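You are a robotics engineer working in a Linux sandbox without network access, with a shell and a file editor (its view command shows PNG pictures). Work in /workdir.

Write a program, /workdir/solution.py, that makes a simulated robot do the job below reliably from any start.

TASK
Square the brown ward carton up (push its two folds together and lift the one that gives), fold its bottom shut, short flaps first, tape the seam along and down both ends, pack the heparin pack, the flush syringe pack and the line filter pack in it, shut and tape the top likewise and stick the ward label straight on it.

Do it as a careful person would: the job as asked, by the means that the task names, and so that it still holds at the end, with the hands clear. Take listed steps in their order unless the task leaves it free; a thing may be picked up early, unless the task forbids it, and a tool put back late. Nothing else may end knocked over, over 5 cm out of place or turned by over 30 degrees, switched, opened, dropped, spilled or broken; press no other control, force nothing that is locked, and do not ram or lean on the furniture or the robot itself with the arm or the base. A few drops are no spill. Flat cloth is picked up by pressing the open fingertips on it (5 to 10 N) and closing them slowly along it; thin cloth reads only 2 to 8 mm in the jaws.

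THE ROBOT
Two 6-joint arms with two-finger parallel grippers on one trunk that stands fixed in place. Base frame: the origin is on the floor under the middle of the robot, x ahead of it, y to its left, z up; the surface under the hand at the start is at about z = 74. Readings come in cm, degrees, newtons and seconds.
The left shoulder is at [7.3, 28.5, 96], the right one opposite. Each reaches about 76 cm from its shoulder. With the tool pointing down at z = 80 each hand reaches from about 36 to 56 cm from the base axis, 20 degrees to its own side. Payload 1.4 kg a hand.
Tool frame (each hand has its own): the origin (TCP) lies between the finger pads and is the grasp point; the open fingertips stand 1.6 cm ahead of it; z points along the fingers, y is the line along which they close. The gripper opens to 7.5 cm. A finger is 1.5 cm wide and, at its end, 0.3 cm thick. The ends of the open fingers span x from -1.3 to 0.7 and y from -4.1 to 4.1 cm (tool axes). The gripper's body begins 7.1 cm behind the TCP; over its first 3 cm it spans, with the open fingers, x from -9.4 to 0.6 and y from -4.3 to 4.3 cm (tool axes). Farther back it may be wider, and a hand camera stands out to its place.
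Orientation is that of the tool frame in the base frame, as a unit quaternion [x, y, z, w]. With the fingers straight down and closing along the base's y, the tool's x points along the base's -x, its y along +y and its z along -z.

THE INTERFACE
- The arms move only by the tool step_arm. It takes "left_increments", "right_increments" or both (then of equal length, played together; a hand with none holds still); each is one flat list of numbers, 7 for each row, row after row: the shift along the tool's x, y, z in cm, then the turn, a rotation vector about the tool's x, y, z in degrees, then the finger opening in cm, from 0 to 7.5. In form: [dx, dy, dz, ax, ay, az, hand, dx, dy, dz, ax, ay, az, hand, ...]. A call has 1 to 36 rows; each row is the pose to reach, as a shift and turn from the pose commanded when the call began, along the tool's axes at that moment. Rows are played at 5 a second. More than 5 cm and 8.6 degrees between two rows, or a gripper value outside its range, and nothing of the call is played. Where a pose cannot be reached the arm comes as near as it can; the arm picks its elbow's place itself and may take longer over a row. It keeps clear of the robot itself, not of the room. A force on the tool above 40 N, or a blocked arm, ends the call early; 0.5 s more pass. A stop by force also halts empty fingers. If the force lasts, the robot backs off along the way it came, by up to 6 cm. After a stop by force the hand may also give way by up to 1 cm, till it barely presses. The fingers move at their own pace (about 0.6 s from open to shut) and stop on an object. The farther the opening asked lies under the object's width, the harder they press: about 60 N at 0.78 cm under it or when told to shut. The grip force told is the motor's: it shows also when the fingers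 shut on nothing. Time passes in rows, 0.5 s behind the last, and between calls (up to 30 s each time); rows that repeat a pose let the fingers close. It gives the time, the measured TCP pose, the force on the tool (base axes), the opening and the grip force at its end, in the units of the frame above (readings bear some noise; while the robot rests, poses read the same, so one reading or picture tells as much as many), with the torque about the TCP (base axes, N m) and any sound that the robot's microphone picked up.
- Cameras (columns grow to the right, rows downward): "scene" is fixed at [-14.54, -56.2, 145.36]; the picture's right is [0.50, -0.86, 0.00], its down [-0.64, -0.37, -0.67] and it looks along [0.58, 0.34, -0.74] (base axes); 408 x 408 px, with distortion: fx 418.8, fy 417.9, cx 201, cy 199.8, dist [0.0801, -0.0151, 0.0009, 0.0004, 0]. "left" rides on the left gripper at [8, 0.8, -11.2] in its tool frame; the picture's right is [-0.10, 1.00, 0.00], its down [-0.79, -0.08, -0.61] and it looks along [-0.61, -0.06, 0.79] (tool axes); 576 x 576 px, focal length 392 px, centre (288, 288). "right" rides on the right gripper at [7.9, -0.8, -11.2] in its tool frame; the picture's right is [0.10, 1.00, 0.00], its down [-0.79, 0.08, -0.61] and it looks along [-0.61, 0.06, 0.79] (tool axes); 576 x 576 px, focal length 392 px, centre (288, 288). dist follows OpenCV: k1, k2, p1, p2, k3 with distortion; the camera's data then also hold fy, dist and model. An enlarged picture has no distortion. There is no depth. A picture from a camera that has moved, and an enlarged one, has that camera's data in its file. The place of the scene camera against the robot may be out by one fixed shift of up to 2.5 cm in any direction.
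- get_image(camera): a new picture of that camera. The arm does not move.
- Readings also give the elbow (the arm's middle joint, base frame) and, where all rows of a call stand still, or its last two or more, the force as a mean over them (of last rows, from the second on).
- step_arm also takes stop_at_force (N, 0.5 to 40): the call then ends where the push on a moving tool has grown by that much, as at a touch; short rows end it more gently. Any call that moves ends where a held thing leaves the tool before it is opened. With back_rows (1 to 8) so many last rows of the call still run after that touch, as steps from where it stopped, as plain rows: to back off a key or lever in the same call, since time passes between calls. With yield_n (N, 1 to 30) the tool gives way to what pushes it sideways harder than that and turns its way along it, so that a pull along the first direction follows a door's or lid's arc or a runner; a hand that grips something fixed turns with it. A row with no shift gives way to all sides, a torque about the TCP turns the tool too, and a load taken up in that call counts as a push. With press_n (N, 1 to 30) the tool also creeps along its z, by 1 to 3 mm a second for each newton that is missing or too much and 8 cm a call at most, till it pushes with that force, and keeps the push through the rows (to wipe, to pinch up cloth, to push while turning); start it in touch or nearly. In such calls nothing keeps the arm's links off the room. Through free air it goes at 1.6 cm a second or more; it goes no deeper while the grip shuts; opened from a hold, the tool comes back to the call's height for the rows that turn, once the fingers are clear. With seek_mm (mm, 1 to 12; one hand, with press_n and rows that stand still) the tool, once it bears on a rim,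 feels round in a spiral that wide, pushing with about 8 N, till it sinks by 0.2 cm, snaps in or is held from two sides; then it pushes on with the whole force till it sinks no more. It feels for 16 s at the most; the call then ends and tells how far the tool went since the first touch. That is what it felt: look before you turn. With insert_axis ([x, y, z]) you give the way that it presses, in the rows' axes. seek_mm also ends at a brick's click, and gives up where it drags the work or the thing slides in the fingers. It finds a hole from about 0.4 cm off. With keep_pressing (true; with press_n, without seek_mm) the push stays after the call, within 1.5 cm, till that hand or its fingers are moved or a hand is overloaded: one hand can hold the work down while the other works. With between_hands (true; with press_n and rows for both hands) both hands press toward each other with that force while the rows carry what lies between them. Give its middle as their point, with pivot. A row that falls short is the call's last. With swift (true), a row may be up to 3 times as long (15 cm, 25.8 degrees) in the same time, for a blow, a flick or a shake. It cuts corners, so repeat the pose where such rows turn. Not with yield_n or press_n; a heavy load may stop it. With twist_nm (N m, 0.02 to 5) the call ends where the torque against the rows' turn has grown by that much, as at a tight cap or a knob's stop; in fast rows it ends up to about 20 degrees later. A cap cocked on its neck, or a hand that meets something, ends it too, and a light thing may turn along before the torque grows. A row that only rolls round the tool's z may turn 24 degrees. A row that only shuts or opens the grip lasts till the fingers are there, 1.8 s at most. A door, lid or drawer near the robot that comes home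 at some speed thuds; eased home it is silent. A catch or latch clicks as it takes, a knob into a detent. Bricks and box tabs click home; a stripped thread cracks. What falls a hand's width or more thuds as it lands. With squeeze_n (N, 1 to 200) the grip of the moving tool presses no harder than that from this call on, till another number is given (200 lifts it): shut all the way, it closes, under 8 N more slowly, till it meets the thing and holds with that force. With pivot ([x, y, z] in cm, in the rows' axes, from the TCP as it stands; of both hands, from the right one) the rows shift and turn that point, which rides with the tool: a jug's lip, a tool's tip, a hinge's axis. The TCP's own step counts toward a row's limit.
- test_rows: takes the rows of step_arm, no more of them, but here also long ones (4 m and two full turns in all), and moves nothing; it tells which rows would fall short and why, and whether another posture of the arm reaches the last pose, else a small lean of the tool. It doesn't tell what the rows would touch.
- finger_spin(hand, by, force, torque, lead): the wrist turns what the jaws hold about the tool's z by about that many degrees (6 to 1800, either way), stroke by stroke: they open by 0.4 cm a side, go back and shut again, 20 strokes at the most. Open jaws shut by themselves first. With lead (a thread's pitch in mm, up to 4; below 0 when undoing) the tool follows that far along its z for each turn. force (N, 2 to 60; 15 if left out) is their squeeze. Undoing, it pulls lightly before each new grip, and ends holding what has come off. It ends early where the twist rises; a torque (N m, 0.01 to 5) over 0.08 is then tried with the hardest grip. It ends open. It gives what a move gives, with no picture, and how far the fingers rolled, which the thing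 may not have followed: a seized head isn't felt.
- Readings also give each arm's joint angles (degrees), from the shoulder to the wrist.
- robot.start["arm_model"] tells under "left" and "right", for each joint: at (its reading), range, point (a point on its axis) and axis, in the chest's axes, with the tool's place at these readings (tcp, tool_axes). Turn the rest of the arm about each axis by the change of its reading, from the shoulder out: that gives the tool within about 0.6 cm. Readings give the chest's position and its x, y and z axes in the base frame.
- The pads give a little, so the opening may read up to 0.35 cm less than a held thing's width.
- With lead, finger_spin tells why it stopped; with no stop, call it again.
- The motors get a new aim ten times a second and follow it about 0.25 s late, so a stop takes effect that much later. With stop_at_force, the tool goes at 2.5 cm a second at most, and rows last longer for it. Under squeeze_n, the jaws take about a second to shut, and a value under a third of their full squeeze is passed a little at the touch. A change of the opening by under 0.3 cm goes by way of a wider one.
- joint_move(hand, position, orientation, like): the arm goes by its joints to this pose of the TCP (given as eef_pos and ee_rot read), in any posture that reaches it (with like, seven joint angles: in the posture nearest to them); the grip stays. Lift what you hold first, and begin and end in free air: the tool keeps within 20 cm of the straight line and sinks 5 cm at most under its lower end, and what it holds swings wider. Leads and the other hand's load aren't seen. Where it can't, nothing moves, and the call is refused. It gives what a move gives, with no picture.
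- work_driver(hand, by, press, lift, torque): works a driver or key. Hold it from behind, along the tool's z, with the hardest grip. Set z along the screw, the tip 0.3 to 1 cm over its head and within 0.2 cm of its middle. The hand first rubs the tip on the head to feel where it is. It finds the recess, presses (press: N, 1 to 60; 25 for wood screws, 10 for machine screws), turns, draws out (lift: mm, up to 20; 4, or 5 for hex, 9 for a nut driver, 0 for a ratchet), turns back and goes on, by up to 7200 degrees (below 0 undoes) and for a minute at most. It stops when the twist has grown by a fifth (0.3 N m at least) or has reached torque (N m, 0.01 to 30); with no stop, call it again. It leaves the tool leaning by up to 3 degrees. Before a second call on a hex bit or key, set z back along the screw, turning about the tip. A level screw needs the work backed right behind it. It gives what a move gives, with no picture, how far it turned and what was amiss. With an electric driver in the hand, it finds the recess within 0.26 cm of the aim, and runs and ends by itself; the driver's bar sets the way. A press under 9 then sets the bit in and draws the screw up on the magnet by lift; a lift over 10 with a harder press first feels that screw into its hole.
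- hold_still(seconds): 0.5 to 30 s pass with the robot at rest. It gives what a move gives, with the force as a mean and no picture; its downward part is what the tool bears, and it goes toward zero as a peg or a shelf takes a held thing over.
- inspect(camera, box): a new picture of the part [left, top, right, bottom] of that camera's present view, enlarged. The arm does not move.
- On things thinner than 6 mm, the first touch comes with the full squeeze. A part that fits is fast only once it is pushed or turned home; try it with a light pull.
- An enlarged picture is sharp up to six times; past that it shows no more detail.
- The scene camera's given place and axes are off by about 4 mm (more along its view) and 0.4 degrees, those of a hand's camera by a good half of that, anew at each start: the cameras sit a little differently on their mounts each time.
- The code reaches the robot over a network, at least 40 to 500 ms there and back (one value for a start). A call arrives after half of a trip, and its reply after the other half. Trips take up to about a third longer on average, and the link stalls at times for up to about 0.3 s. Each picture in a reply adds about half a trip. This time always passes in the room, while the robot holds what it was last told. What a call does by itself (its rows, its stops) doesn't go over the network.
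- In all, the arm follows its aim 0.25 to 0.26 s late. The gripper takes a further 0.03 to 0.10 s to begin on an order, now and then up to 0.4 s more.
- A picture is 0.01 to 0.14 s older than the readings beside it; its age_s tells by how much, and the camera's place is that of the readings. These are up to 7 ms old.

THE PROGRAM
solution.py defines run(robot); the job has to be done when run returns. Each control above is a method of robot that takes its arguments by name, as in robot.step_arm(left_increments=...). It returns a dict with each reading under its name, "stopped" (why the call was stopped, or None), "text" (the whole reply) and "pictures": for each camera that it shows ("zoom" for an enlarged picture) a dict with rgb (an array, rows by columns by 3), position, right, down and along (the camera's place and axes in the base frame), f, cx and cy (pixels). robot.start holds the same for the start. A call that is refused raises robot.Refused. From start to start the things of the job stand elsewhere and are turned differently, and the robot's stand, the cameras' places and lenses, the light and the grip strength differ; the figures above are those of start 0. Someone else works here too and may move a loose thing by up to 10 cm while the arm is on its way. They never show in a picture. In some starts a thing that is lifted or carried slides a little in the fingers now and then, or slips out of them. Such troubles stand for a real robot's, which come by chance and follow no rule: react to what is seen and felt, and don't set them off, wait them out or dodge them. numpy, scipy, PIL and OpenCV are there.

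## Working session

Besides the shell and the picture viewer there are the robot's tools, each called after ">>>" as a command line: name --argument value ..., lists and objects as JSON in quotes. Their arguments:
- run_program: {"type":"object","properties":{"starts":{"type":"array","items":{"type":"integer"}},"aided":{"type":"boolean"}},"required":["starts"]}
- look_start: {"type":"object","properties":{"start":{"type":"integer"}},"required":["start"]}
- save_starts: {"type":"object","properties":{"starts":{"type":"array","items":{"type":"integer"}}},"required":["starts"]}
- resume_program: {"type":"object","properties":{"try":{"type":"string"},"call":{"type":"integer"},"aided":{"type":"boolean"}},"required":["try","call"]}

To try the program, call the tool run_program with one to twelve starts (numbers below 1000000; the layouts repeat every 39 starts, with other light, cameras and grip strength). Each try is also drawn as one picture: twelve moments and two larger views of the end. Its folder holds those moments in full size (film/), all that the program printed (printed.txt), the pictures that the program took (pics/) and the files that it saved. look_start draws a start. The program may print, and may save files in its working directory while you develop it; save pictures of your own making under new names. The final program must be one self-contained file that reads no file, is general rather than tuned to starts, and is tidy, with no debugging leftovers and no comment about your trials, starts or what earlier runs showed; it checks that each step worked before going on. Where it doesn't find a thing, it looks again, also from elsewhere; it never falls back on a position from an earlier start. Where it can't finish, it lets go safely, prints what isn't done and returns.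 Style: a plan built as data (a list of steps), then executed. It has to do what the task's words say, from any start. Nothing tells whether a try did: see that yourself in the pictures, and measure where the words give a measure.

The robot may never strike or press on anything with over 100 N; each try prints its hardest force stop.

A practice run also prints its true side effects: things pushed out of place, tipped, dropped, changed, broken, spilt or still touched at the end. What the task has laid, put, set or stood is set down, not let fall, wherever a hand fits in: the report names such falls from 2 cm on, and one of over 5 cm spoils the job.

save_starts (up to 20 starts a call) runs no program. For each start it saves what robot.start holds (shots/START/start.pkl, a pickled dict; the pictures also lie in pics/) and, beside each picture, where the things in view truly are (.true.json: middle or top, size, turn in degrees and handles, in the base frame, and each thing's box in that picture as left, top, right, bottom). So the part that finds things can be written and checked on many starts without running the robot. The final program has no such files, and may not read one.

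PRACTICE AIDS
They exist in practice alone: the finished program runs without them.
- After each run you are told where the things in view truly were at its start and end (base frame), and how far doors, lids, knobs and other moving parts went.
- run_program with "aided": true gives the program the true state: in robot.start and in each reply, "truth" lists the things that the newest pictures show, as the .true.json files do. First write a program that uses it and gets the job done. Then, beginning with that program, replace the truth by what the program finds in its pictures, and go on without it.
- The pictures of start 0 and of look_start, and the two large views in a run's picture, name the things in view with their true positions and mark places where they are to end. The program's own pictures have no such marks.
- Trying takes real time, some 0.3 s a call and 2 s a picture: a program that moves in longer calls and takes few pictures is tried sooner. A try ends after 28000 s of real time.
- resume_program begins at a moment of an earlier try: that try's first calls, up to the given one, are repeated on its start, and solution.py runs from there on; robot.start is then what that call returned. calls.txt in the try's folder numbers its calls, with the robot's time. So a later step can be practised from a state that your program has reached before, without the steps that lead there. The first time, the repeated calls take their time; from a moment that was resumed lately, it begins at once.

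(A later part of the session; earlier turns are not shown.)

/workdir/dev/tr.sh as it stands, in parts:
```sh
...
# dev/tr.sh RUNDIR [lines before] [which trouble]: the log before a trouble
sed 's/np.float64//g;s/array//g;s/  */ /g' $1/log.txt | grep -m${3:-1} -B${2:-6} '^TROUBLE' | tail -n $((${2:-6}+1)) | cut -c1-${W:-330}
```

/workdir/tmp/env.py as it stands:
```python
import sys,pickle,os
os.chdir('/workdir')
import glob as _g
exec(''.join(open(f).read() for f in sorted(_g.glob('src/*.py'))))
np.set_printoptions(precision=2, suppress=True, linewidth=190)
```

```bash
cd /workdir; for n in 12 14 15 20 16 19; do echo "--- $n"; sed 's/np.float64//g;s/array//g;s/  */ /g' runs/093_start$n/log.txt | sed -n '/== 14/,$p' | grep -v "label way" | cut -c1-260 | head -24; done
```

```text
--- 12
== 14 tape #822 348s cpu 134 
 carton [ 40.2 -21.3 127.6 -0.5 90. 90. 90. 90. ] 280 0.94 ('miss', ([-0.4, -0.1, -0.8]), 'btf=90 ftf=90 ltf=90 lw=90 rtf=90 rw=90')
 label at [ 66.71 -7.86 -129.01] war[ 0.1 -0.7 6. ]
#837 label pinched 0.0 (([-0.8, -0.6, 5.1]), -135.0, 0) l[33.6, -12.5, 79.5] r[47.5, -30.0, 79.5] b[34.5, -26.0, 79.5] [46.6, -16.5, 79.5] -52.0 90 btf=90 ftf=90 ltf=90 lw=90 rtf=90 rw=90
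#841 label peeled 0.0 (([-0.4, 1.5, 5.2]), -135.0, 32) l[33.6, -12.5, 79.5] r[47.5, -30.0, 79.5] b[34.5, -26.0, 79.5] [46.6, -16.5, 79.5] -52.0 90 btf=90 ftf=90 ltf=90 lw=90 rtf=90 rw=90
 label seen [ 0.09 2.85 83.94 40.02 -21.08 127.61] [0.12 0.1 1.32] 50 0.98 ('true', ([0.4, 3. , 0.9]), 84, 5, [85.0, 86.5], True)
 label seen [ 0.25 2.71 88.94 40.2 -21.35 127.77] [0.13 0.1 1.29] 50 1.0 ('true', ([0.5, 2.8, 1. ]), 89, 6, [85.0, 86.6], True)
 hold [-0.72 4.23 0.6 ] [-0.25 -0.59 -0.77] ((1.1779203503730022), 'carton inner flap')
#857 label held ('true', ([0.5, 2.9, 0.8]), 89, 1, [85.0, 86.2], True) l[33.6, -12.3, 79.5] r[47.7, -29.7, 79.5] b[34.7, -25.8, 79.5] [46.6, -16.2, 79.5] -51.0 90 btf=90 ftf=90 ltf=90 lw=90 rtf=90 rw=90
#861 label left ('true', ([0.6, 2.8, 0.2]), 89, 0, [85.0, 85.0], True) l[33.6, -12.3, 79.5] r[47.7, -29.7, 79.5] b[34.7, -25.8, 79.5] [46.6, -16.2, 79.5] -51.0 90 btf=90 ftf=90 ltf=90 lw=90 rtf=90 rw=90
 label seen [ 0.56 2.58 88.47 40.31 -21.18 128.49] [0.09 0.07 0.88] 70 1.0 ('true', ([0.6, 2.8, 0.2]), 89, 0, [85.0, 85.0], True)
 label seen [ 0.54 5.06 89.06 35.87 -23.73 116.4 ] [0.1 0.08 1.02] 49 1.0 ('true', ([0.6, 2.9, 0.2]), 89, 0, [85.0, 85.0], True)
== 15 stick_label #873 191s cpu 146 
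--- 14
== 14 tape #704 346s cpu 104 
 carton [ 41.3 -23.4 123.8 -0.1 90. 90. 90. 90. ] 296 0.97 ('miss', ([0.5, 0.7, 1.9]), 'btf=90 ftf=90 ltf=90 lw=90 rtf=90 rw=90')
 label at [ 77.77 -10.54 225.85] war[0.6 0.3 0.9]
#720 label pinched 0.0 (([ 1.2, -0.8, 5.4]), -135.0, 0) l[34.9, -14.6, 79.5] r[46.7, -33.6, 79.5] b[34.3, -28.1, 79.5] [47.3, -20.0, 79.5] -58.0 90 btf=90 ftf=90 ltf=90 lw=90 rtf=90 rw=90
#724 label peeled 0.0 (([1.5, 1.9, 5.4]), -130.0, 34) l[34.9, -14.6, 79.5] r[46.7, -33.6, 79.5] b[34.3, -28.1, 79.5] [47.3, -20.0, 79.5] -58.0 90 btf=90 ftf=90 ltf=90 lw=90 rtf=90 rw=90
 label seen [ -0.67 2.83 91.76 41.18 -23.33 123.27] [0.25 0.09 1.41] 34 0.83 ('true', ([0.2, 2.7, 1.3]), 92, 10, [84.9, 87.2], True)
 hold [-1.63 1.3 0.6 ] [-0.66 0.39 -0.64] ((1.1520893601495152), 'carton inner flap')
#738 label held ('true', ([0.3, 2.6, 1.3]), 95, 21, [84.9, 87.2], True) l[34.9, -14.6, 79.5] r[46.7, -33.6, 79.5] b[34.3, -28.1, 79.5] [47.3, -20.0, 79.5] -58.0 90 btf=90 ftf=90 ltf=90 lw=90 rtf=90 rw=90
#742 label left ('true', ([0.4, 2.8, 0.2]), 94, 0, [85.0, 85.0], True) l[34.9, -14.6, 79.5] r[46.7, -33.6, 79.5] b[34.3, -28.1, 79.5] [47.3, -20.0, 79.5] -58.0 90 btf=90 ftf=90 ltf=90 lw=90 rtf=90 rw=90
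 label seen [ 0.26 2.55 93.35 41.25 -23.53 123.95] [0.09 0.07 0.91] 72 1.0 ('true', ([0.4, 2.8, 0.2]), 94, 0, [85.0, 85.0], True)
 label seen [ -0.02 2.63 93.63 36.01 -26.94 139.04] [0.1 0.06 0.8 ] 55 1.0 ('true', ([0.3, 2.9, 0.2]), 93, 0, [85.0, 85.0], True)
== 15 stick_label #754 174s cpu 114 
--- 15
== 14 tape #667 364s cpu 99 
 carton [ 41.1 -23.9 123.7 0.2 90. 90. 90. 90. ] 291 0.97 ('miss', ([ 0.6, -0.3, -0.9]), 'btf=90 ftf=90 ltf=90 lw=90 rtf=90 rw=90')
 label at [ 72.4 -19.12 206.88] war[ 0.8 -1.2 -2.1]
#682 label pinched 0.01 (([ 0.3, -0.6, 4.7]), -151.0, 0) l[34.1, -14.4, 79.5] r[46.8, -32.8, 79.5] b[34.1, -28.0, 79.5] [46.8, -19.2, 79.5] -56.0 90 btf=90 ftf=90 ltf=90 lw=90 rtf=90 rw=90
#686 label peeled 0.01 (([0.6, 2.3, 4.8]), -146.0, 34) l[34.1, -14.4, 79.5] r[46.8, -32.8, 79.5] b[34.1, -28.0, 79.5] [46.8, -19.2, 79.5] -56.0 90 btf=90 ftf=90 ltf=90 lw=90 rtf=90 rw=90
 label seen [ -0.52 3.07 92.09 41.22 -24.31 123.16] [0.28 0.09 1.61] 29 0.74 ('true', ([-0.1, 2.9, 1.2]), 92, 9, [84.9, 87.0], True)
 hold [-1.47 1.53 0.6 ] [-0.66 0.39 -0.64] ((1.1520943436091409), 'carton inner flap')
#700 label held ('true', ([0. , 2.7, 1.2]), 95, 20, [85.0, 87.0], True) r[46.8, -32.8, 79.5] b[34.1, -28.0, 79.5] [46.8, -19.2, 79.5] -56.0 90 btf=90 ftf=90 ltf=90 rtf=90 rw=90
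#704 label left ('true', ([0.1, 3. , 0.2]), 94, 0, [85.0, 85.1], True) l[34.1, -14.4, 79.5] r[46.8, -32.8, 79.5] b[34.1, -28.0, 79.5] [46.8, -19.2, 79.5] -56.0 90 btf=90 ftf=90 ltf=90 lw=90 rtf=90 rw=90
 label seen [ -0.02 2.64 94.41 41. -23.87 124.26] [0.08 0.07 0.89] 70 1.0 ('true', ([0.1, 3. , 0.2]), 94, 0, [85.0, 85.1], True)
 label seen [ -0.33 2.77 94.8 35.38 -27.55 135.64] [0.09 0.06 0.76] 54 1.0 ('true', ([0.1, 3. , 0.2]), 94, 0, [85.0, 85.0], True)
== 15 stick_label #715 183s cpu 106 
--- 20
== 14 tape #680 359s cpu 104 
 carton [ 41.2 -23.8 123.4 -0. 90. 89.9 90. 90. ] 297 0.97 ('miss', ([0.2, 0.3, 1. ]), 'btf=90 ftf=90 ltf=90 lw=90 rtf=90 rw=90')
 label at [ 73.85 -14.52 -134.87] war[ 0.1 -0.2 0.1]
#697 label pinched 0.0 (([ 0.3, -1.1, 5.5]), -135.0, 0) l[35.0, -14.7, 79.5] r[47.0, -33.6, 79.5] b[34.5, -28.3, 79.5] [47.5, -20.0, 79.5] -57.0 90 btf=90 ftf=90 ltf=90 lw=90 rtf=90 rw=90
#701 label peeled 0.0 (([0.5, 1.7, 5.7]), -130.0, 34) l[35.0, -14.7, 79.5] r[47.0, -33.6, 79.5] b[34.5, -28.3, 79.5] [47.5, -20.0, 79.5] -57.0 90 btf=90 ftf=90 ltf=90 lw=90 rtf=90 rw=90
 label seen [ 1.09 2.52 91.64 41.2 -23.68 122.58] [0.18 0.11 1.71] 39 0.91 ('true', ([1.7, 2.4, 1.2]), 92, 9, [84.9, 87.0], True)
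 hold [0.13 0.99 0.6 ] [-0.58 0.49 -0.64] ((1.1461821696327257), 'carton inner flap')
#712 label held ('true', ([1.8, 2.2, 1.2]), 96, 21, [85.0, 87.0], True) l[35.0, -14.7, 79.5] r[47.0, -33.6, 79.5] b[34.5, -28.3, 79.5] [47.5, -20.0, 79.5] -57.0 90 btf=90 ftf=90 ltf=90 lw=90 rtf=90 rw=90
#716 label left ('true', ([1.7, 2.5, 0.2]), 95, 0, [85.0, 85.1], True) l[35.0, -14.7, 79.5] r[47.0, -33.6, 79.5] b[34.5, -28.3, 79.5] [47.5, -20.0, 79.5] -57.0 90 btf=90 ftf=90 ltf=90 lw=90 rtf=90 rw=90
 label seen [ 1.68 2.1 93.73 41.13 -23.82 123.67] [0.09 0.07 0.87] 71 1.0 ('true', ([1.7, 2.5, 0.2]), 95, 0, [85.0, 85.1], True)
 label seen [ 1.55 2.21 94.44 35.38 -27.47 137.31] [0.09 0.06 0.75] 48 1.0 ('true', ([1.8, 2.4, 0.2]), 94, 0, [85.0, 85.0], True)
== 15 stick_label #729 186s cpu 116 
--- 16
== 14 tape #685 351s cpu 100 
 carton [ 40.8 -23. 123.5 -0.3 90. 90. 90. 90. ] 286 0.96 ('miss', ([1.2, 0.1, 1.1]), 'btf=90 ftf=90 ltf=90 lw=90 rtf=90 rw=90')
 label at [ 79.73 -9.62 212.29] war[ 1.3 -0.7 0.3]
#702 label pinched 0.49 (([ 1.5, -0.7, 3.9]), -148.0, 0) l[33.6, -13.6, 79.5] r[45.6, -32.5, 79.5] b[33.2, -27.2, 79.5] [46.1, -18.9, 79.5] -58.0 90 btf=90 ftf=90 ltf=90 lw=90 rtf=90 rw=90
#706 label peeled 0.45 (([ 2.2, -0. , 4.4]), -147.0, 8) l[33.6, -13.6, 79.5] r[45.6, -32.5, 79.5] b[33.2, -27.2, 79.5] [46.1, -18.9, 79.5] -58.0 90 btf=90 ftf=90 ltf=90 lw=90 rtf=90 rw=90
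 label seen [ 0.39 -5.01 89.63 40.31 -22.47 122.62] [0.43 0.61 6.12] 19 0.36 ('true', ([ 0.9, -4.2, 1.2]), 112, 3, [85.0, 87.1], True)
Trouble while trying to stick the label on: the label did not come along to the carton
TROUBLE 714 Trouble ['stick_label:2365', 'lay_label:2333']
 carton [ 38.3 -21.1 122.9 0.1 84.2 84.2 90.1 86.3] 273 0.97 ('miss', ([1.3, 0.2, 1. ]), 'btf=90 ftf=90 ltf=90 lw=90 rtf=90 rw=90')
 carton [ 38.2 -21.3 122.9 -0.1 84.2 84.2 90.1 86.3] 266 0.98 ('miss', ([1.2, 0. , 1. ]), 'btf=90 ftf=90 ltf=90 lw=90 rtf=90 rw=90')
Trouble while trying to stick the label on: the ward label is nowhere to be seen
TROUBLE 741 Trouble ['stick_label:2364', 'peel_label:2285', 'locate:1180']
 carton [ 38.3 -21.3 122.8 -0.3 83.3 84.1 90.2 86.4] 269 0.97 ('miss', ([ 1.3, -0. , 0.9]), 'btf=90 ftf=90 ltf=90 lw=90 rtf=90 rw=90')
 carton [ 38.3 -21.4 122.8 -0.3 83.3 84.2 90.2 86.4] 270 0.97 ('miss', ([ 1.3, -0.1, 1. ]), 'btf=90 ftf=90 ltf=90 lw=90 rtf=90 rw=90')
Trouble while trying to stick the label on: the ward label is nowhere to be seen
TROUBLE 764 Trouble ['stick_label:2364', 'peel_label:2285', 'locate:1180']
Not done: stick the label on; put the tape gun back; clear the hands
--- 19
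== 14 tape #678 361s cpu 100 
 carton [ 40.8 -23.8 123. 0.2 84.2 85. 89.9 86.2] 272 0.99 ('miss', ([-0. , -1. , -0.4]), 'btf=90 ftf=90 ltf=90 lw=90 rtf=90 rw=90')
 label at [ 73.33 -16.16 224.51] war[-0.4 -1.9 -0.5]
#694 label pinched 0.0 (([-1.6, -1. , 5.2]), -135.0, 0) l[34.7, -13.4, 79.5] r[47.0, -32.1, 79.5] b[34.5, -27.0, 79.5] [47.3, -18.5, 79.5] -57.0 90 btf=90 ftf=90 ltf=90 lw=90 rtf=90 rw=90
#698 label peeled 0.0 (([-1.2, 1.3, 5.4]), -133.0, 30) l[34.7, -13.4, 79.5] r[47.0, -32.1, 79.5] b[34.5, -27.0, 79.5] [47.3, -18.5, 79.5] -57.0 90 btf=90 ftf=90 ltf=90 lw=90 rtf=90 rw=90
 label seen [ -0.26 -2.92 92.5 40.45 -23.12 121.91] [0.35 0.14 2.64] 32 0.97 ('true', ([ 0.9, -3.1, 1.3]), 92, 11, [85.0, 87.2], True)
 label seen [ 1.5 -2.8 90. 40.31 -23.03 122.77] [ 2. 2. 10.] 0 0.0 ('true', ([ 2.8, -3.2, 1.2]), 89, 10, [85.0, 87.0], True)
Trouble while trying to stick the label on: the label did not come along to the carton
TROUBLE 710 Trouble ['stick_label:2365', 'lay_label:2333']
 carton [ 41. -23.7 123.1 0.2 83.9 84.1 89.9 85.3] 270 0.99 ('miss', ([ 0.1, -0.9, -0.3]), 'btf=90 ftf=90 ltf=90 lw=90 rtf=90 rw=90')
 carton [ 40.9 -23.8 123. 0.2 83.9 84.1 89.9 85.3] 269 0.98 ('miss', ([ 0.1, -1. , -0.3]), 'btf=90 ftf=90 ltf=90 lw=90 rtf=90 rw=90')
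Trouble while trying to stick the label on: the ward label is nowhere to be seen
TROUBLE 735 Trouble ['stick_label:2364', 'peel_label:2285', 'locate:1180']
 carton [ 40.9 -23.8 123.2 0.1 83.6 83. 89.9 85. ] 276 0.99 ('miss', ([ 0.1, -1. , -0.2]), 'btf=90 ftf=90 ltf=90 lw=90 rtf=90 rw=90')
 carton [ 40.9 -23.8 123.1 0.1 83.6 83. 89.9 85. ] 273 0.98 ('miss', ([ 0. , -1. , -0.2]), 'btf=90 ftf=90 ltf=90 lw=90 rtf=90 rw=90')
Trouble while trying to stick the label on: the ward label is nowhere to be seen
TROUBLE 758 Trouble ['stick_label:2364', 'peel_label:2285', 'locate:1180']
Not done: stick the label on; put the tape gun back; clear the hands
```

```bash
cd /workdir; cat tmp/vis.py | head -60; cat tmp/crop.py; for n in 16 19; do grep "label way" runs/093_start$n/log.txt | sed 's/np.float64//g' | cut -c1-200 | tail -4; ls runs/093_start$n/pics | tail -60 | tr '\n' ' '; done
```

```text
exec(open('/workdir/tmp/env.py').read())
import glob,json
from PIL import Image
def load(run,sel=lambda d:True,fresh=False):
    D=pickle.load(open(run+'/views.pkl','rb')); fs=[f for f in sorted(glob.glob(run+'/pics/*.png')) if '/000_' not in f and ('left' in f or 'right' in f)][-len(D):]
    for d,f in zip(D,fs): d['file']=f
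    D=[d for d in D if sel(d)]; V=[]; tables={}; cal=Calibration()
    for d in D:
        h=d['hand']; fs=[d['file']]
        pic=dict(d['pic'],rgb=np.array(Image.open(fs[0]).convert('RGB')))
        if not fresh: cal=Calibration(); cal.offset,cal.doubt=d['cal']; tables=d['tables']
        v=View(pic,h,Pose(*d['read']),d['width'],d['other'],cal,tables); v.rec=d; v.T=d['T']; v.cal=cal; V.append(v)
    return V
COL=dict(table=(0,160,0),card=(200,140,60),white=(255,255,255),tape=(255,200,0),red=(255,0,0),green=(0,255,200),blue=(0,0,255))
def classes(v):
    im=np.zeros(v.rgb.shape)+90*(1-v.colour['dark'][...,None])
    for k,c in COL.items(): a=v.colour[k][...,None]; im=im*(1-a)+a*np.array(c)
    im[v.open<.5]=(120,0,120); return im.astype(np.uint8)
def overlay(v,parts,marks=True,col=(0,255,255)):
    im=v.rgb.copy()
    for c,b in parts:
        o=v.outline(b.corners())
        if o is not None: cv2.polylines(im,[np.int32(o*16)],True,col,1,cv2.LINE_AA,4)
    if marks:
        for m in edge_marks(v,parts,4): cv2.circle(im,(int(m[5]),int(m[6])),1,(255,0,0) if m[7]==0 else (0,0,255) if m[8] else (255,255,0),-1)
    return im
def sheet(ims,cols=4,size=300,out='tmp/m.png'):
    ims=[cv2.resize(i,(size,size),interpolation=cv2.INTER_AREA) for i in ims]; ims+=[ims[0]*0]*(-len(ims)%cols)
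    Image.fromarray(np.vstack([np.hstack(ims[k:k+cols]) for k in range(0,len(ims),cols)])).save(out)

def truthplace(T,name):
    if name=='flat carton':
        a=np.array(T['left wall']['centre']); k=np.array(T['back wall']['centre']); return np.array([*((a*15+k*22)/37)[:2],bearing(a-k)])
    t=T[{'tape gun':'red tape gun'}.get(name,name)]; return np.array([*t['centre'][:2],t['yaw']])
def miss(T,name,p):
    try: d=np.array(p)-truthplace(T,name)
    except KeyError: return None
    d[2]=wrap(d[2],360 if name in('tape gun','ward label') else 180); return d.round(1)
import sys
from PIL import Image, ImageDraw
# crop.py cols size file:x0,y0,x1,y1 ...
cols,size=int(sys.argv[1]),int(sys.argv[2]); ims=[]
for a in sys.argv[3:]:
    f,_,b=a.partition(':'); im=Image.open(f).convert('RGB')
    if b: im=im.crop(tuple(map(int,b.split(','))))
    s=size/max(im.size); im=im.resize((int(im.width*s),int(im.height*s)),Image.LANCZOS); ImageDraw.Draw(im).text((3,3),f.split('/')[-1],fill=(255,255,0)); ims.append(im)
M=Image.new('RGB',(size*cols,size*((len(ims)+cols-1)//cols)))
for k,i in enumerate(ims): M.paste(i,((k%cols)*size,(k//cols)*size))
M.save('/workdir/tmp/m.png')
   label way right (60, 15, -90) (60, 24, -90) [ 0.  -2.8  0.6] 90.0 0.4 1.1
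   label way right (60, 15, -90) (60, 24, -90) [ 0.  -2.8  0.6] 90.0 0.1 1.0
   label way right (60, 15, -90) (60, 24, -90) [ 0.  -2.8  0.6] 90.0 0.1 1.0
686_scene.json 686_scene.png 705_scene.json 705_scene.png 721_left.json 721_left.png 723_right.json 723_right.png 725_left.json 725_left.png 727_left.json 727_left.png 728_right.json 728_right.png 731_right.json 731_right.png 735_right.json 735_right.png 743_scene.json 743_scene.png 747_scene.json 747_scene.png 755_left.json 755_left.png 761_left.json 761_left.png 763_right.json 763_right.png 765_left.json 765_left.png 767_right.json 767_right.png 770_right.json 770_right.png 772_right.json 772_right.png 775_left.json 775_left.png 778_right.json 778_right.png 781_left.json 781_left.png 787_left.json 787_left.png 789_right.json 789_right.png 790_left.json 790_left.png 791_right.json 791_right.png 794_right.json 794_right.png 796_right.json 796_right.png 799_left.json 799_left.png 802_right.json 802_right.png 805_left.json 805_left.png    label way left (0, 15, 90) (0, 24, 90) [-1.5 -2.8  0.6] 90.0 -0.5 0.9
   label way left (0, 15, 90) (0, 24, 90) [ 1.5 -2.8  0.6] 90.0 -0.5 0.9
   label way left (20, 15, -90) (20, 24, -90) [-1.5  2.8  0.6] 90.0 -0.7 0.4
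   label way left (20, 15, -90) (20, 24, -90) [1.5 2.8 0.6] 90.0 -0.7 0.4
715_right.json 715_right.png 716_left.json 716_left.png 718_right.json 718_right.png 720_left.json 720_left.png 722_left.json 722_left.png 724_right.json 724_right.png 727_right.json 727_right.png 731_right.json 731_right.png 737_scene.json 737_scene.png 741_scene.json 741_scene.png 746_left.json 746_left.png 753_left.json 753_left.png 759_left.json 759_left.png 761_right.json 761_right.png 762_left.json 762_left.png 763_right.json 763_right.png 766_left.json 766_left.png 768_left.json 768_left.png 771_right.json 771_right.png 774_left.json 774_left.png 778_right.json 778_right.png 783_left.json 783_left.png 785_right.json 785_right.png 786_left.json 786_left.png 787_right.json 787_right.png 790_left.json 790_left.png 792_left.json 792_left.png 795_right.json 795_right.png 798_left.json 798_left.png 801_right.json 801_right.png 
```

```bash
cd /workdir; cat src/d_vision.py
```

```text
# ---------------------------------------------------------------- pictures

def ramp(value, low, high):
    return np.clip((value - low) / (high - low), 0, 1)


def sample(image, pixels, outside=0.0):
    pixels = np.asarray(pixels, np.float32)
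    return cv2.remap(image, pixels[..., 0], pixels[..., 1], cv2.INTER_LINEAR, borderValue=outside)


class View:
    """A hand camera's picture, split by colour. The hand truly stands a little off its reading: self.error tells how."""

    def __init__(self, picture, hand, read, width, other_balls, calibration, tables):
        self.hand, self.tool, self.rgb = hand, calibration.true(hand, read), picture['rgb']
        given = Pose(picture['position'], np.column_stack([picture[k] for k in ('right', 'down', 'along')]))
        self.camera = self.tool @ calibration.mount(hand, read.inverse() @ given)
        self.focal, self.centre = picture['f'], np.array([picture['cx'], picture['cy']])
        self.eye, self.error, self.offset = self.camera, np.zeros(6), calibration.offset.copy()
        self.slopes = calibration.slopes(hand, self.tool, self.camera)
        red, green, blue = cv2.split(np.log(cv2.GaussianBlur(self.rgb.astype(np.float32), (0, 0), 0.8) + 1))
        warm, cool, light = red - green, blue - green, (red + green + blue) / 3
        greenish = (warm + cool < -0.12) & (warm < 0) & (cool > -0.3) & (light > 3.8)
        if greenish.sum() > 4000 or hand not in tables:
            tables.setdefault(hand, []).append([np.median(part[greenish]) if greenish.any() else usual
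                                                for part, usual in ((warm, -0.12), (cool, -0.09), (light, 4.7))])
        table = np.median(tables[hand], axis=0).astype(np.float32)
        warm, cool, self.light = warm - table[0], cool - table[1], light - table[2]
        self.orange, lit = warm - cool, ramp(self.light, -1.25, -0.95)
        self.colour = {
            'table': ramp(np.hypot(warm, cool), 0.13, 0.07) * lit,
            'card': ramp(warm, 0.17, 0.27) * ramp(cool + 0.1 * warm, -0.11, -0.19) * ramp(warm + cool, 0.45, 0.33) * lit,
            'tape': ramp(self.orange, 0.8, 0.95) * ramp(cool, -0.25, -0.35) * ramp(self.light, -2.3, -2),
            'red': ramp(warm + cool, 0.42, 0.6) * lit,
            'green': ramp(warm + cool, -0.2, -0.4) * ramp(cool, 0, -0.1) * lit,
            'blue': ramp(cool - warm, 0.25, 0.45) * ramp(cool, 0.15, 0.25) * lit,
            'white': ramp(np.hypot(warm - 0.17, cool - 0.05), 0.17, 0.11) * ramp(self.light, -0.3, -0.1),
            'pale': ramp(self.orange, 0.45, 0.3) * ramp(self.light, -1.0, -0.7),
            'dark': 1 - ramp(self.light, -0.85, -0.6)}
        self.colour['pack'] = (1 - self.colour['table']) * (1 - self.colour['card']) * ramp(self.light, -0.85, -0.6)
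        plain = self.colour['table'] + self.colour['card'] + self.colour['tape'] + self.colour['red'] < 0.5
        robot = (self.paint([box.corners() for box in TRUNK.values()]) | self.blot(other_balls, 1.5)) & plain
        fingers = self.blot(arm_balls(hand, self.tool, width)[:20], 1.3) & (self.light < -0.7)
        fingers[430:, 40:540] = 1
        robot = cv2.morphologyEx(robot | fingers, cv2.MORPH_OPEN, np.ones((3, 3)))
        self.open = 1 - cv2.dilate(robot, np.ones((5, 5))).astype(np.float32)

    def blot(self, balls, margin):
        canvas = np.zeros(self.light.shape, np.uint8)
        for ball, place in zip(balls, self.camera.local(balls[:, :3])):
            if place[2] > ball[3] + 1:
                middle = np.clip(self.centre + self.focal * place[:2] / place[2], -5000, 5000)
                radius = self.focal * (ball[3] + margin) * np.linalg.norm(place) / place[2] ** 2 + 8
                cv2.circle(canvas, tuple(int(k) for k in middle), int(min(radius, 3000)), 1, -1)
        return canvas

    def true(self, pose, error=None):
        """Where something that rides on the hand truly is."""
        error = self.error if error is None else error
        return pose.turned(error[:3], self.tool.p) + error[3:]

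    def adjust(self, error):
        self.error = np.array(error)
        self.eye = self.true(self.camera)

    def project(self, points, error=None):
        local = (self.eye if error is None else self.true(self.camera, error)).local(points)
        return self.centre + self.focal * local[..., :2] / np.maximum(local[..., 2:], 1)

    def ground(self, pixels, height):
        """Where the rays through these pixels meet a level plane."""
        rays = np.insert((np.asarray(pixels, float) - self.centre) / self.focal, 2, 1, axis=-1) @ self.eye.R.T
        return self.eye.p + rays * ((height - self.eye.p[2]) / np.minimum(rays[..., 2:], -0.05))

    def outline(self, corners):
        """The outline of a convex body in the picture, cut off in front of the lens."""
        local = self.eye.local(corners)
        front, behind = local[local[:, 2] > 2], local[local[:, 2] <= 2]
        if len(behind) and len(front):
            share = (front[:, None, 2:] - 2) / (front[:, None, 2:] - behind[None, :, 2:])
            front = np.vstack([front, (front[:, None] + (behind[None] - front[:, None]) * share).reshape(-1, 3)])
        return cv2.convexHull(np.float32(self.centre + self.focal * front[:, :2] / front[:, 2:]))[:, 0] if len(front) else None

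    def paint(self, bodies, scale=1, inks=None):
        canvas = np.zeros((self.rgb.shape[0] // scale, self.rgb.shape[1] // scale), np.uint8)
        for k, outline in enumerate(map(self.outline, bodies)):
            if outline is not None:
                cv2.fillConvexPoly(canvas, np.int32((outline + 0.5) * 16 / scale - 8), inks[k] if inks else 1, shift=4)
        return canvas

    def evidence(self, colour, scale, screens=()):
        """For each pixel of a smaller picture, how much it speaks for (+1) or against (-1) this colour."""
        size = self.rgb.shape[1] // scale, self.rgb.shape[0] // scale
        evidence = cv2.resize((2 * self.colour[colour] - 1) * self.open, size, interpolation=cv2.INTER_AREA)
        return np.where(self.paint([box.corners() for box in screens], scale), np.maximum(evidence, 0), evidence)

    def without(self, boxes):
        """The same view with the pale pixels of these boxes taken out."""
        view, pale = copy(self), cv2.dilate(np.uint8(self.colour['pack'] > 0.5), np.ones((3, 3)))
        view.open = self.open * (1 - self.paint([box.corners() for box in boxes]) * pale)
        return view


def agreement(views, parts, screens=()):
    """How many points of the parts' outline the pictures bear out, and their share of those in view."""
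    marks = np.vstack([edge_marks(view, parts, 3, screens) for view in views])
    found = marks[marks[:, 8] == 0, 7] > 0
    return found.sum(), found.sum() / max(1, len(found))


def edge_marks(view, parts, reach, screens=()):
    """Points on the visible edges of the (colour, box) parts, and where the picture has the edge, up to 'reach' pixels off.

    Gives rows of: two corner numbers, the share between them, the edge's normal, the place found and a weight."""
    eye, corners = view.eye, [box.corners() for _, box in parts]
    covered = {colour: view.paint([c for c, part in zip(corners, parts) if part[0] == colour]).astype(np.float32) for colour, _ in parts}
    steps, marks, first = np.arange(-reach - 3, reach + 4), [], 0
    for (colour, box), points in zip(parts, corners):
        first += len(points)
        depth, pixels = eye.local(points)[:, 2], view.project(points)
        if depth.min() < 1.5:
            continue
        hull = cv2.convexHull(np.float32(pixels), returnPoints=False)[:, 0]
        rows = [(i, j, (k + 0.5) / count) for i, j in zip(hull, np.roll(hull, -1))
                for count in [min(60, int(np.linalg.norm(pixels[i] - pixels[j]) / 7 + 0.4))] for k in range(count)]
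        if not rows:
            continue
        rows = np.array(rows)
        i, j, share = rows[:, 0].astype(int), rows[:, 1].astype(int), rows[:, 2:]
        spots = points[i] + (points[j] - points[i]) * share
        place, along = view.project(spots), pixels[j] - pixels[i]
        normal = along[:, ::-1] * [1, -1] / np.linalg.norm(along, axis=1)[:, None]
        normal *= np.sign(((place - pixels.mean(axis=0)) * normal).sum(axis=1))[:, None]
        line = place[:, None] + normal[:, None] * steps[None, :, None]
        clear = sample(view.open, line) > 0.9
        seen = clear[:, reach:reach + 7].all(axis=1)
        for other in [part[1] for part in parts if part[1] is not box and type(part[1]) is Box] + list(screens):
            seen &= ~other.hides(eye.p, spots)
        inner = sample(covered[colour], line[:, reach + 6:reach + 7])[:, 0] > 0.5
        profile = np.where(inner[:, None], sample(view.light, line) * 5, sample(view.colour[colour], line))
        fall = sum(profile[:, 3 - k:len(steps) - 3 - k] - profile[:, 3 + k:len(steps) - 3 + k] for k in (1, 2, 3)) / 3
        fall = np.where(inner[:, None], np.minimum(np.abs(fall), 0.5) + 0.05 * np.abs(fall), fall)
        fall *= clear[:, :-6] & clear[:, 6:]
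        best = np.argmax(fall * (1 - 0.3 * (steps[3:-3] / reach) ** 2), axis=1)
        weight = (fall.max(axis=1) > 0.3) * np.where(inner, 0.4 * (reach < 9), 1)
        found = place + normal * (best - reach)[:, None]
        marks.append(np.column_stack([i + first - len(points), j + first - len(points), share, normal, found, weight, inner])[seen])
    return np.vstack(marks) if marks else np.zeros((0, 9))


class Fit:
    """Fits the numbers of a model so that its edges lie on those of the pictures; with a calibration, also the views' errors."""

    def __init__(self, views, model, guess, spread, calibration=None, reaches=(14, 9, 6, 4, 3), screens=(), start=None):
        self.views, self.model, count = views, model, len(guess)
        state = np.concatenate([guess if start is None else start] + [view.error for view in views]).astype(float)
        prior, firmness = np.array(guess, float), np.diag(np.array(spread, float) ** -2)
        if calibration:
            links = np.vstack([view.slopes for view in views])
            doubt = calibration.doubt + np.diag(calibration.DRIFT ** 2)
            expected = np.concatenate([view.slopes @ (calibration.offset - view.offset) for view in views])
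            scatter = links @ doubt @ links.T + np.diag(np.tile(calibration.EACH_VIEW, len(views)) ** 2)
            prior, firmness = np.r_[prior, expected], block_diag(firmness, np.linalg.inv(scatter))
        free = len(prior)
        for reach in reaches:
            parts = model(state[:count])
            marks = [edge_marks(view, parts, reach, screens) for view in views]
            weight = np.vstack(marks)[:, 7]
            miss = self.misses(state, marks)
            slopes = np.column_stack([(self.misses(state + step, marks) - miss) / 0.01 for step in np.eye(len(state))[:free] * 0.01])
            for _ in range(4):
                trust = weight / (1 + (miss / (0.4 * reach)) ** 2) ** 1.5 / 16
                curvature = slopes.T * trust @ slopes + firmness
                state[:free] -= np.linalg.solve(curvature, slopes.T * trust @ miss + firmness @ (state[:free] - prior))
                miss = self.misses(state, marks)
            for view, error in zip(views, state[count:].reshape(-1, 6)):
                view.adjust(error)
        left = np.linalg.inv(curvature)
        self.values, self.doubt = state[:count], np.sqrt(np.diag(left))[:count]
        self.count, self.match = agreement(views, model(self.values), screens)
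        if calibration:
            gain = doubt @ links.T @ np.linalg.inv(scatter)
            self.learned = calibration.offset + gain @ (state[count:] - expected), doubt - gain @ (scatter - left[count:, count:]) @ gain.T

    def misses(self, state, marks):
        count = len(state) - 6 * len(self.views)
        corners, misses = np.vstack([box.corners() for _, box in self.model(state[:count])]), []
        for view, error, rows in zip(self.views, state[count:].reshape(-1, 6), marks):
            one, two = corners[rows[:, 0].astype(int)], corners[rows[:, 1].astype(int)]
            misses.append(((view.project(one + (two - one) * rows[:, 2:3], error) - rows[:, 5:7]) * rows[:, 3:5]).sum(axis=1))
        return np.concatenate(misses)


def climb(score, start, steps, rounds=5):
    """A pattern search for the highest score."""
    here, steps = np.array(start, float), np.array(steps, float)
    best = score(here)
    for _ in range(rounds):
        for _ in range(12):
            before = here
            for step in np.diag(steps)[steps > 0]:
                for trial in (here + step, here - step):
                    value = score(trial)
                    if value > best:
                        here, best = trial, value
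                        break
            if here is before:
                break
            value = score(2 * here - before)
            if value > best:
                here, best = 2 * here - before, value
        steps = steps / 2
    return best, here


LENS, SIGHT = np.array([8, 0, -11.2]), unit([-0.25, 0, 1])


class Eyes(Mover):
    def __init__(self, robot):
        super().__init__(robot)
        self.tables = {}

    def look(self, *hands):
        return [View(self.call('get_image', camera=hand)['pictures'][hand], hand, self.read(hand), self.width(hand),
                     arm_balls(OTHER[hand], self.pose(OTHER[hand]), self.width(OTHER[hand])), self.calibration, self.tables)
                for hand in hands]

    def learn(self, fit):
        self.calibration.offset, self.calibration.doubt = fit.learned
        for hand in SIDE:
            self.take_stock(hand)

    def watch(self, hand, target, distance=32, pitch=70, opening=None, facing=ZERO):
        """Takes a picture with the target well in view; if it faces one way, from that side."""
        def poses(choice):
            return [placing(target, choice[0], LENS + SIGHT * choice[1])]

        rolls = range(-105, 106, 15) if facing.any() else range(-60, 61, 30)
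        choices = [(cost + abs(more) * 0.06 + 8 * facing @ R @ SIGHT, (R, distance + more)) for more in (-10, -5, 0, 5, 10, 18)
                   for cost, R in postures(hand, target, range(-30, 31, 15), range(30, 91, 10), rolls, pitch)]
        self.travel(hand, *poses(self.choose(hand, choices, poses, enough=3, opening=opening)), opening)
        return self.look(hand)
```

```bash
cd /workdir; python3 tmp/crop.py 3 420 runs/093_start16/pics/735_right.png runs/093_start16/pics/743_scene.png:120,80,330,290 runs/093_start16/pics/755_left.png runs/093_start19/pics/741_scene.png:120,80,330,290 runs/093_start19/pics/746_left.png runs/093_start19/pics/753_left.png; grep -h "label way" runs/093_start{12,14,15,20,19}/log.txt | sed 's/np.float64//g' | cut -c1-120 | head -40
```

```text
   label way left (-10, 15, -90) (-10, 15, -90) [0.  2.8 0.6] 90.0 0.3 1.2
   label way right (40, 15, -90) (40, 15, -90) [0.  2.8 0.6] 90.0 0.6 1.2
   label way right (40, 15, -90) (40, 15, -90) [0.  2.8 0.6] 90.0 0.5 1.2
   label way right (30, 15, -90) (30, 15, -90) [ 0.  -2.8  0.6] 90.0 0.5 0.9
   label way right (30, 15, -90) (30, 15, -90) [0.  2.8 0.6] 90.0 0.5 0.9
   label way right (30, 15, -90) (30, 15, -90) [1.5 2.8 0.6] 90.0 0.3 1.1
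   label way right (40, 22, -90) (40, 15, -90) [0.  2.8 0.6] 90.0 0.3 0.6
   label way right (30, 15, -90) (30, 24, -90) [ 0.  -2.8  0.6] 90.0 0.1 0.7
   label way right (30, 15, -90) (30, 15, -90) [1.5 2.8 0.6] 90.0 0.1 0.6
   label way right (40, 22, -90) (40, 15, -90) [-1.5  2.8  0.6] 90.0 0.0 0.6
   label way right (20, 15, -90) (20, 15, -90) [ 1.5 -2.8  0.6] 90.0 -0.1 0.9
   label way right (30, 15, -90) (30, 24, -90) [-1.5 -2.8  0.6] 90.0 -0.2 0.8
   label way right (20, 15, -90) (20, 24, -90) [0.  2.8 0.6] 90.0 0.1 0.5
   label way right (20, 15, -90) (20, 24, -90) [ 0.  -2.8  0.6] 90.0 -0.0 0.5
   label way left (10, 15, 90) (10, 15, 90) [0.  2.8 0.6] 90.0 -0.1 0.5
   label way left (0, 15, 90) (0, 24, 90) [ 0.  -2.8  0.6] 90.0 -0.1 0.9
   label way right (30, 22, -90) (30, 15, -90) [1.5 2.8 0.6] 90.0 -0.2 0.5
   label way right (20, 15, -90) (20, 24, -90) [-1.5  2.8  0.6] 90.0 -0.2 0.3
   label way right (20, 15, -90) (20, 24, -90) [-1.5 -2.8  0.6] 90.0 -0.3 0.4
   label way right (20, 15, -90) (20, 24, -90) [ 1.5 -2.8  0.6] 90.0 -0.3 0.6
   label way left (10, 15, 90) (10, 15, 90) [-1.5  2.8  0.6] 90.0 -0.4 0.5
   label way left (10, 15, 90) (10, 15, 90) [1.5 2.8 0.6] 90.0 -0.4 0.5
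   label way left (0, 15, 90) (0, 24, 90) [-1.5 -2.8  0.6] 90.0 -0.4 0.9
   label way left (0, 15, 90) (0, 24, 90) [ 1.5 -2.8  0.6] 90.0 -0.4 0.9
   label way right (40, 30, -90) (40, 15, -90) [0.  2.8 0.6] 90.0 0.0 0.4
   label way right (20, 15, -90) (20, 24, -90) [ 0.  -2.8  0.6] 90.0 -0.1 0.5
   label way left (0, 15, 90) (0, 24, 90) [ 0.  -2.8  0.6] 90.0 -0.2 0.9
   label way right (40, 30, -90) (40, 15, -90) [1.5 2.8 0.6] 90.0 -0.2 0.4
   label way right (40, 30, -90) (40, 15, -90) [-1.5  2.8  0.6] 90.0 -0.3 0.4
   label way right (20, 15, -90) (20, 24, -90) [-1.5 -2.8  0.6] 90.0 -0.4 0.4
   label way right (20, 15, -90) (20, 24, -90) [ 1.5 -2.8  0.6] 90.0 -0.4 0.6
   label way left (20, 15, -90) (20, 24, -90) [0.  2.8 0.6] 90.0 -0.4 0.4
   label way left (0, 15, 90) (0, 24, 90) [-1.5 -2.8  0.6] 90.0 -0.5 0.9
   label way left (0, 15, 90) (0, 24, 90) [ 1.5 -2.8  0.6] 90.0 -0.5 0.9
   label way left (20, 15, -90) (20, 24, -90) [-1.5  2.8  0.6] 90.0 -0.7 0.4
   label way left (20, 15, -90) (20, 24, -90) [1.5 2.8 0.6] 90.0 -0.7 0.4
```

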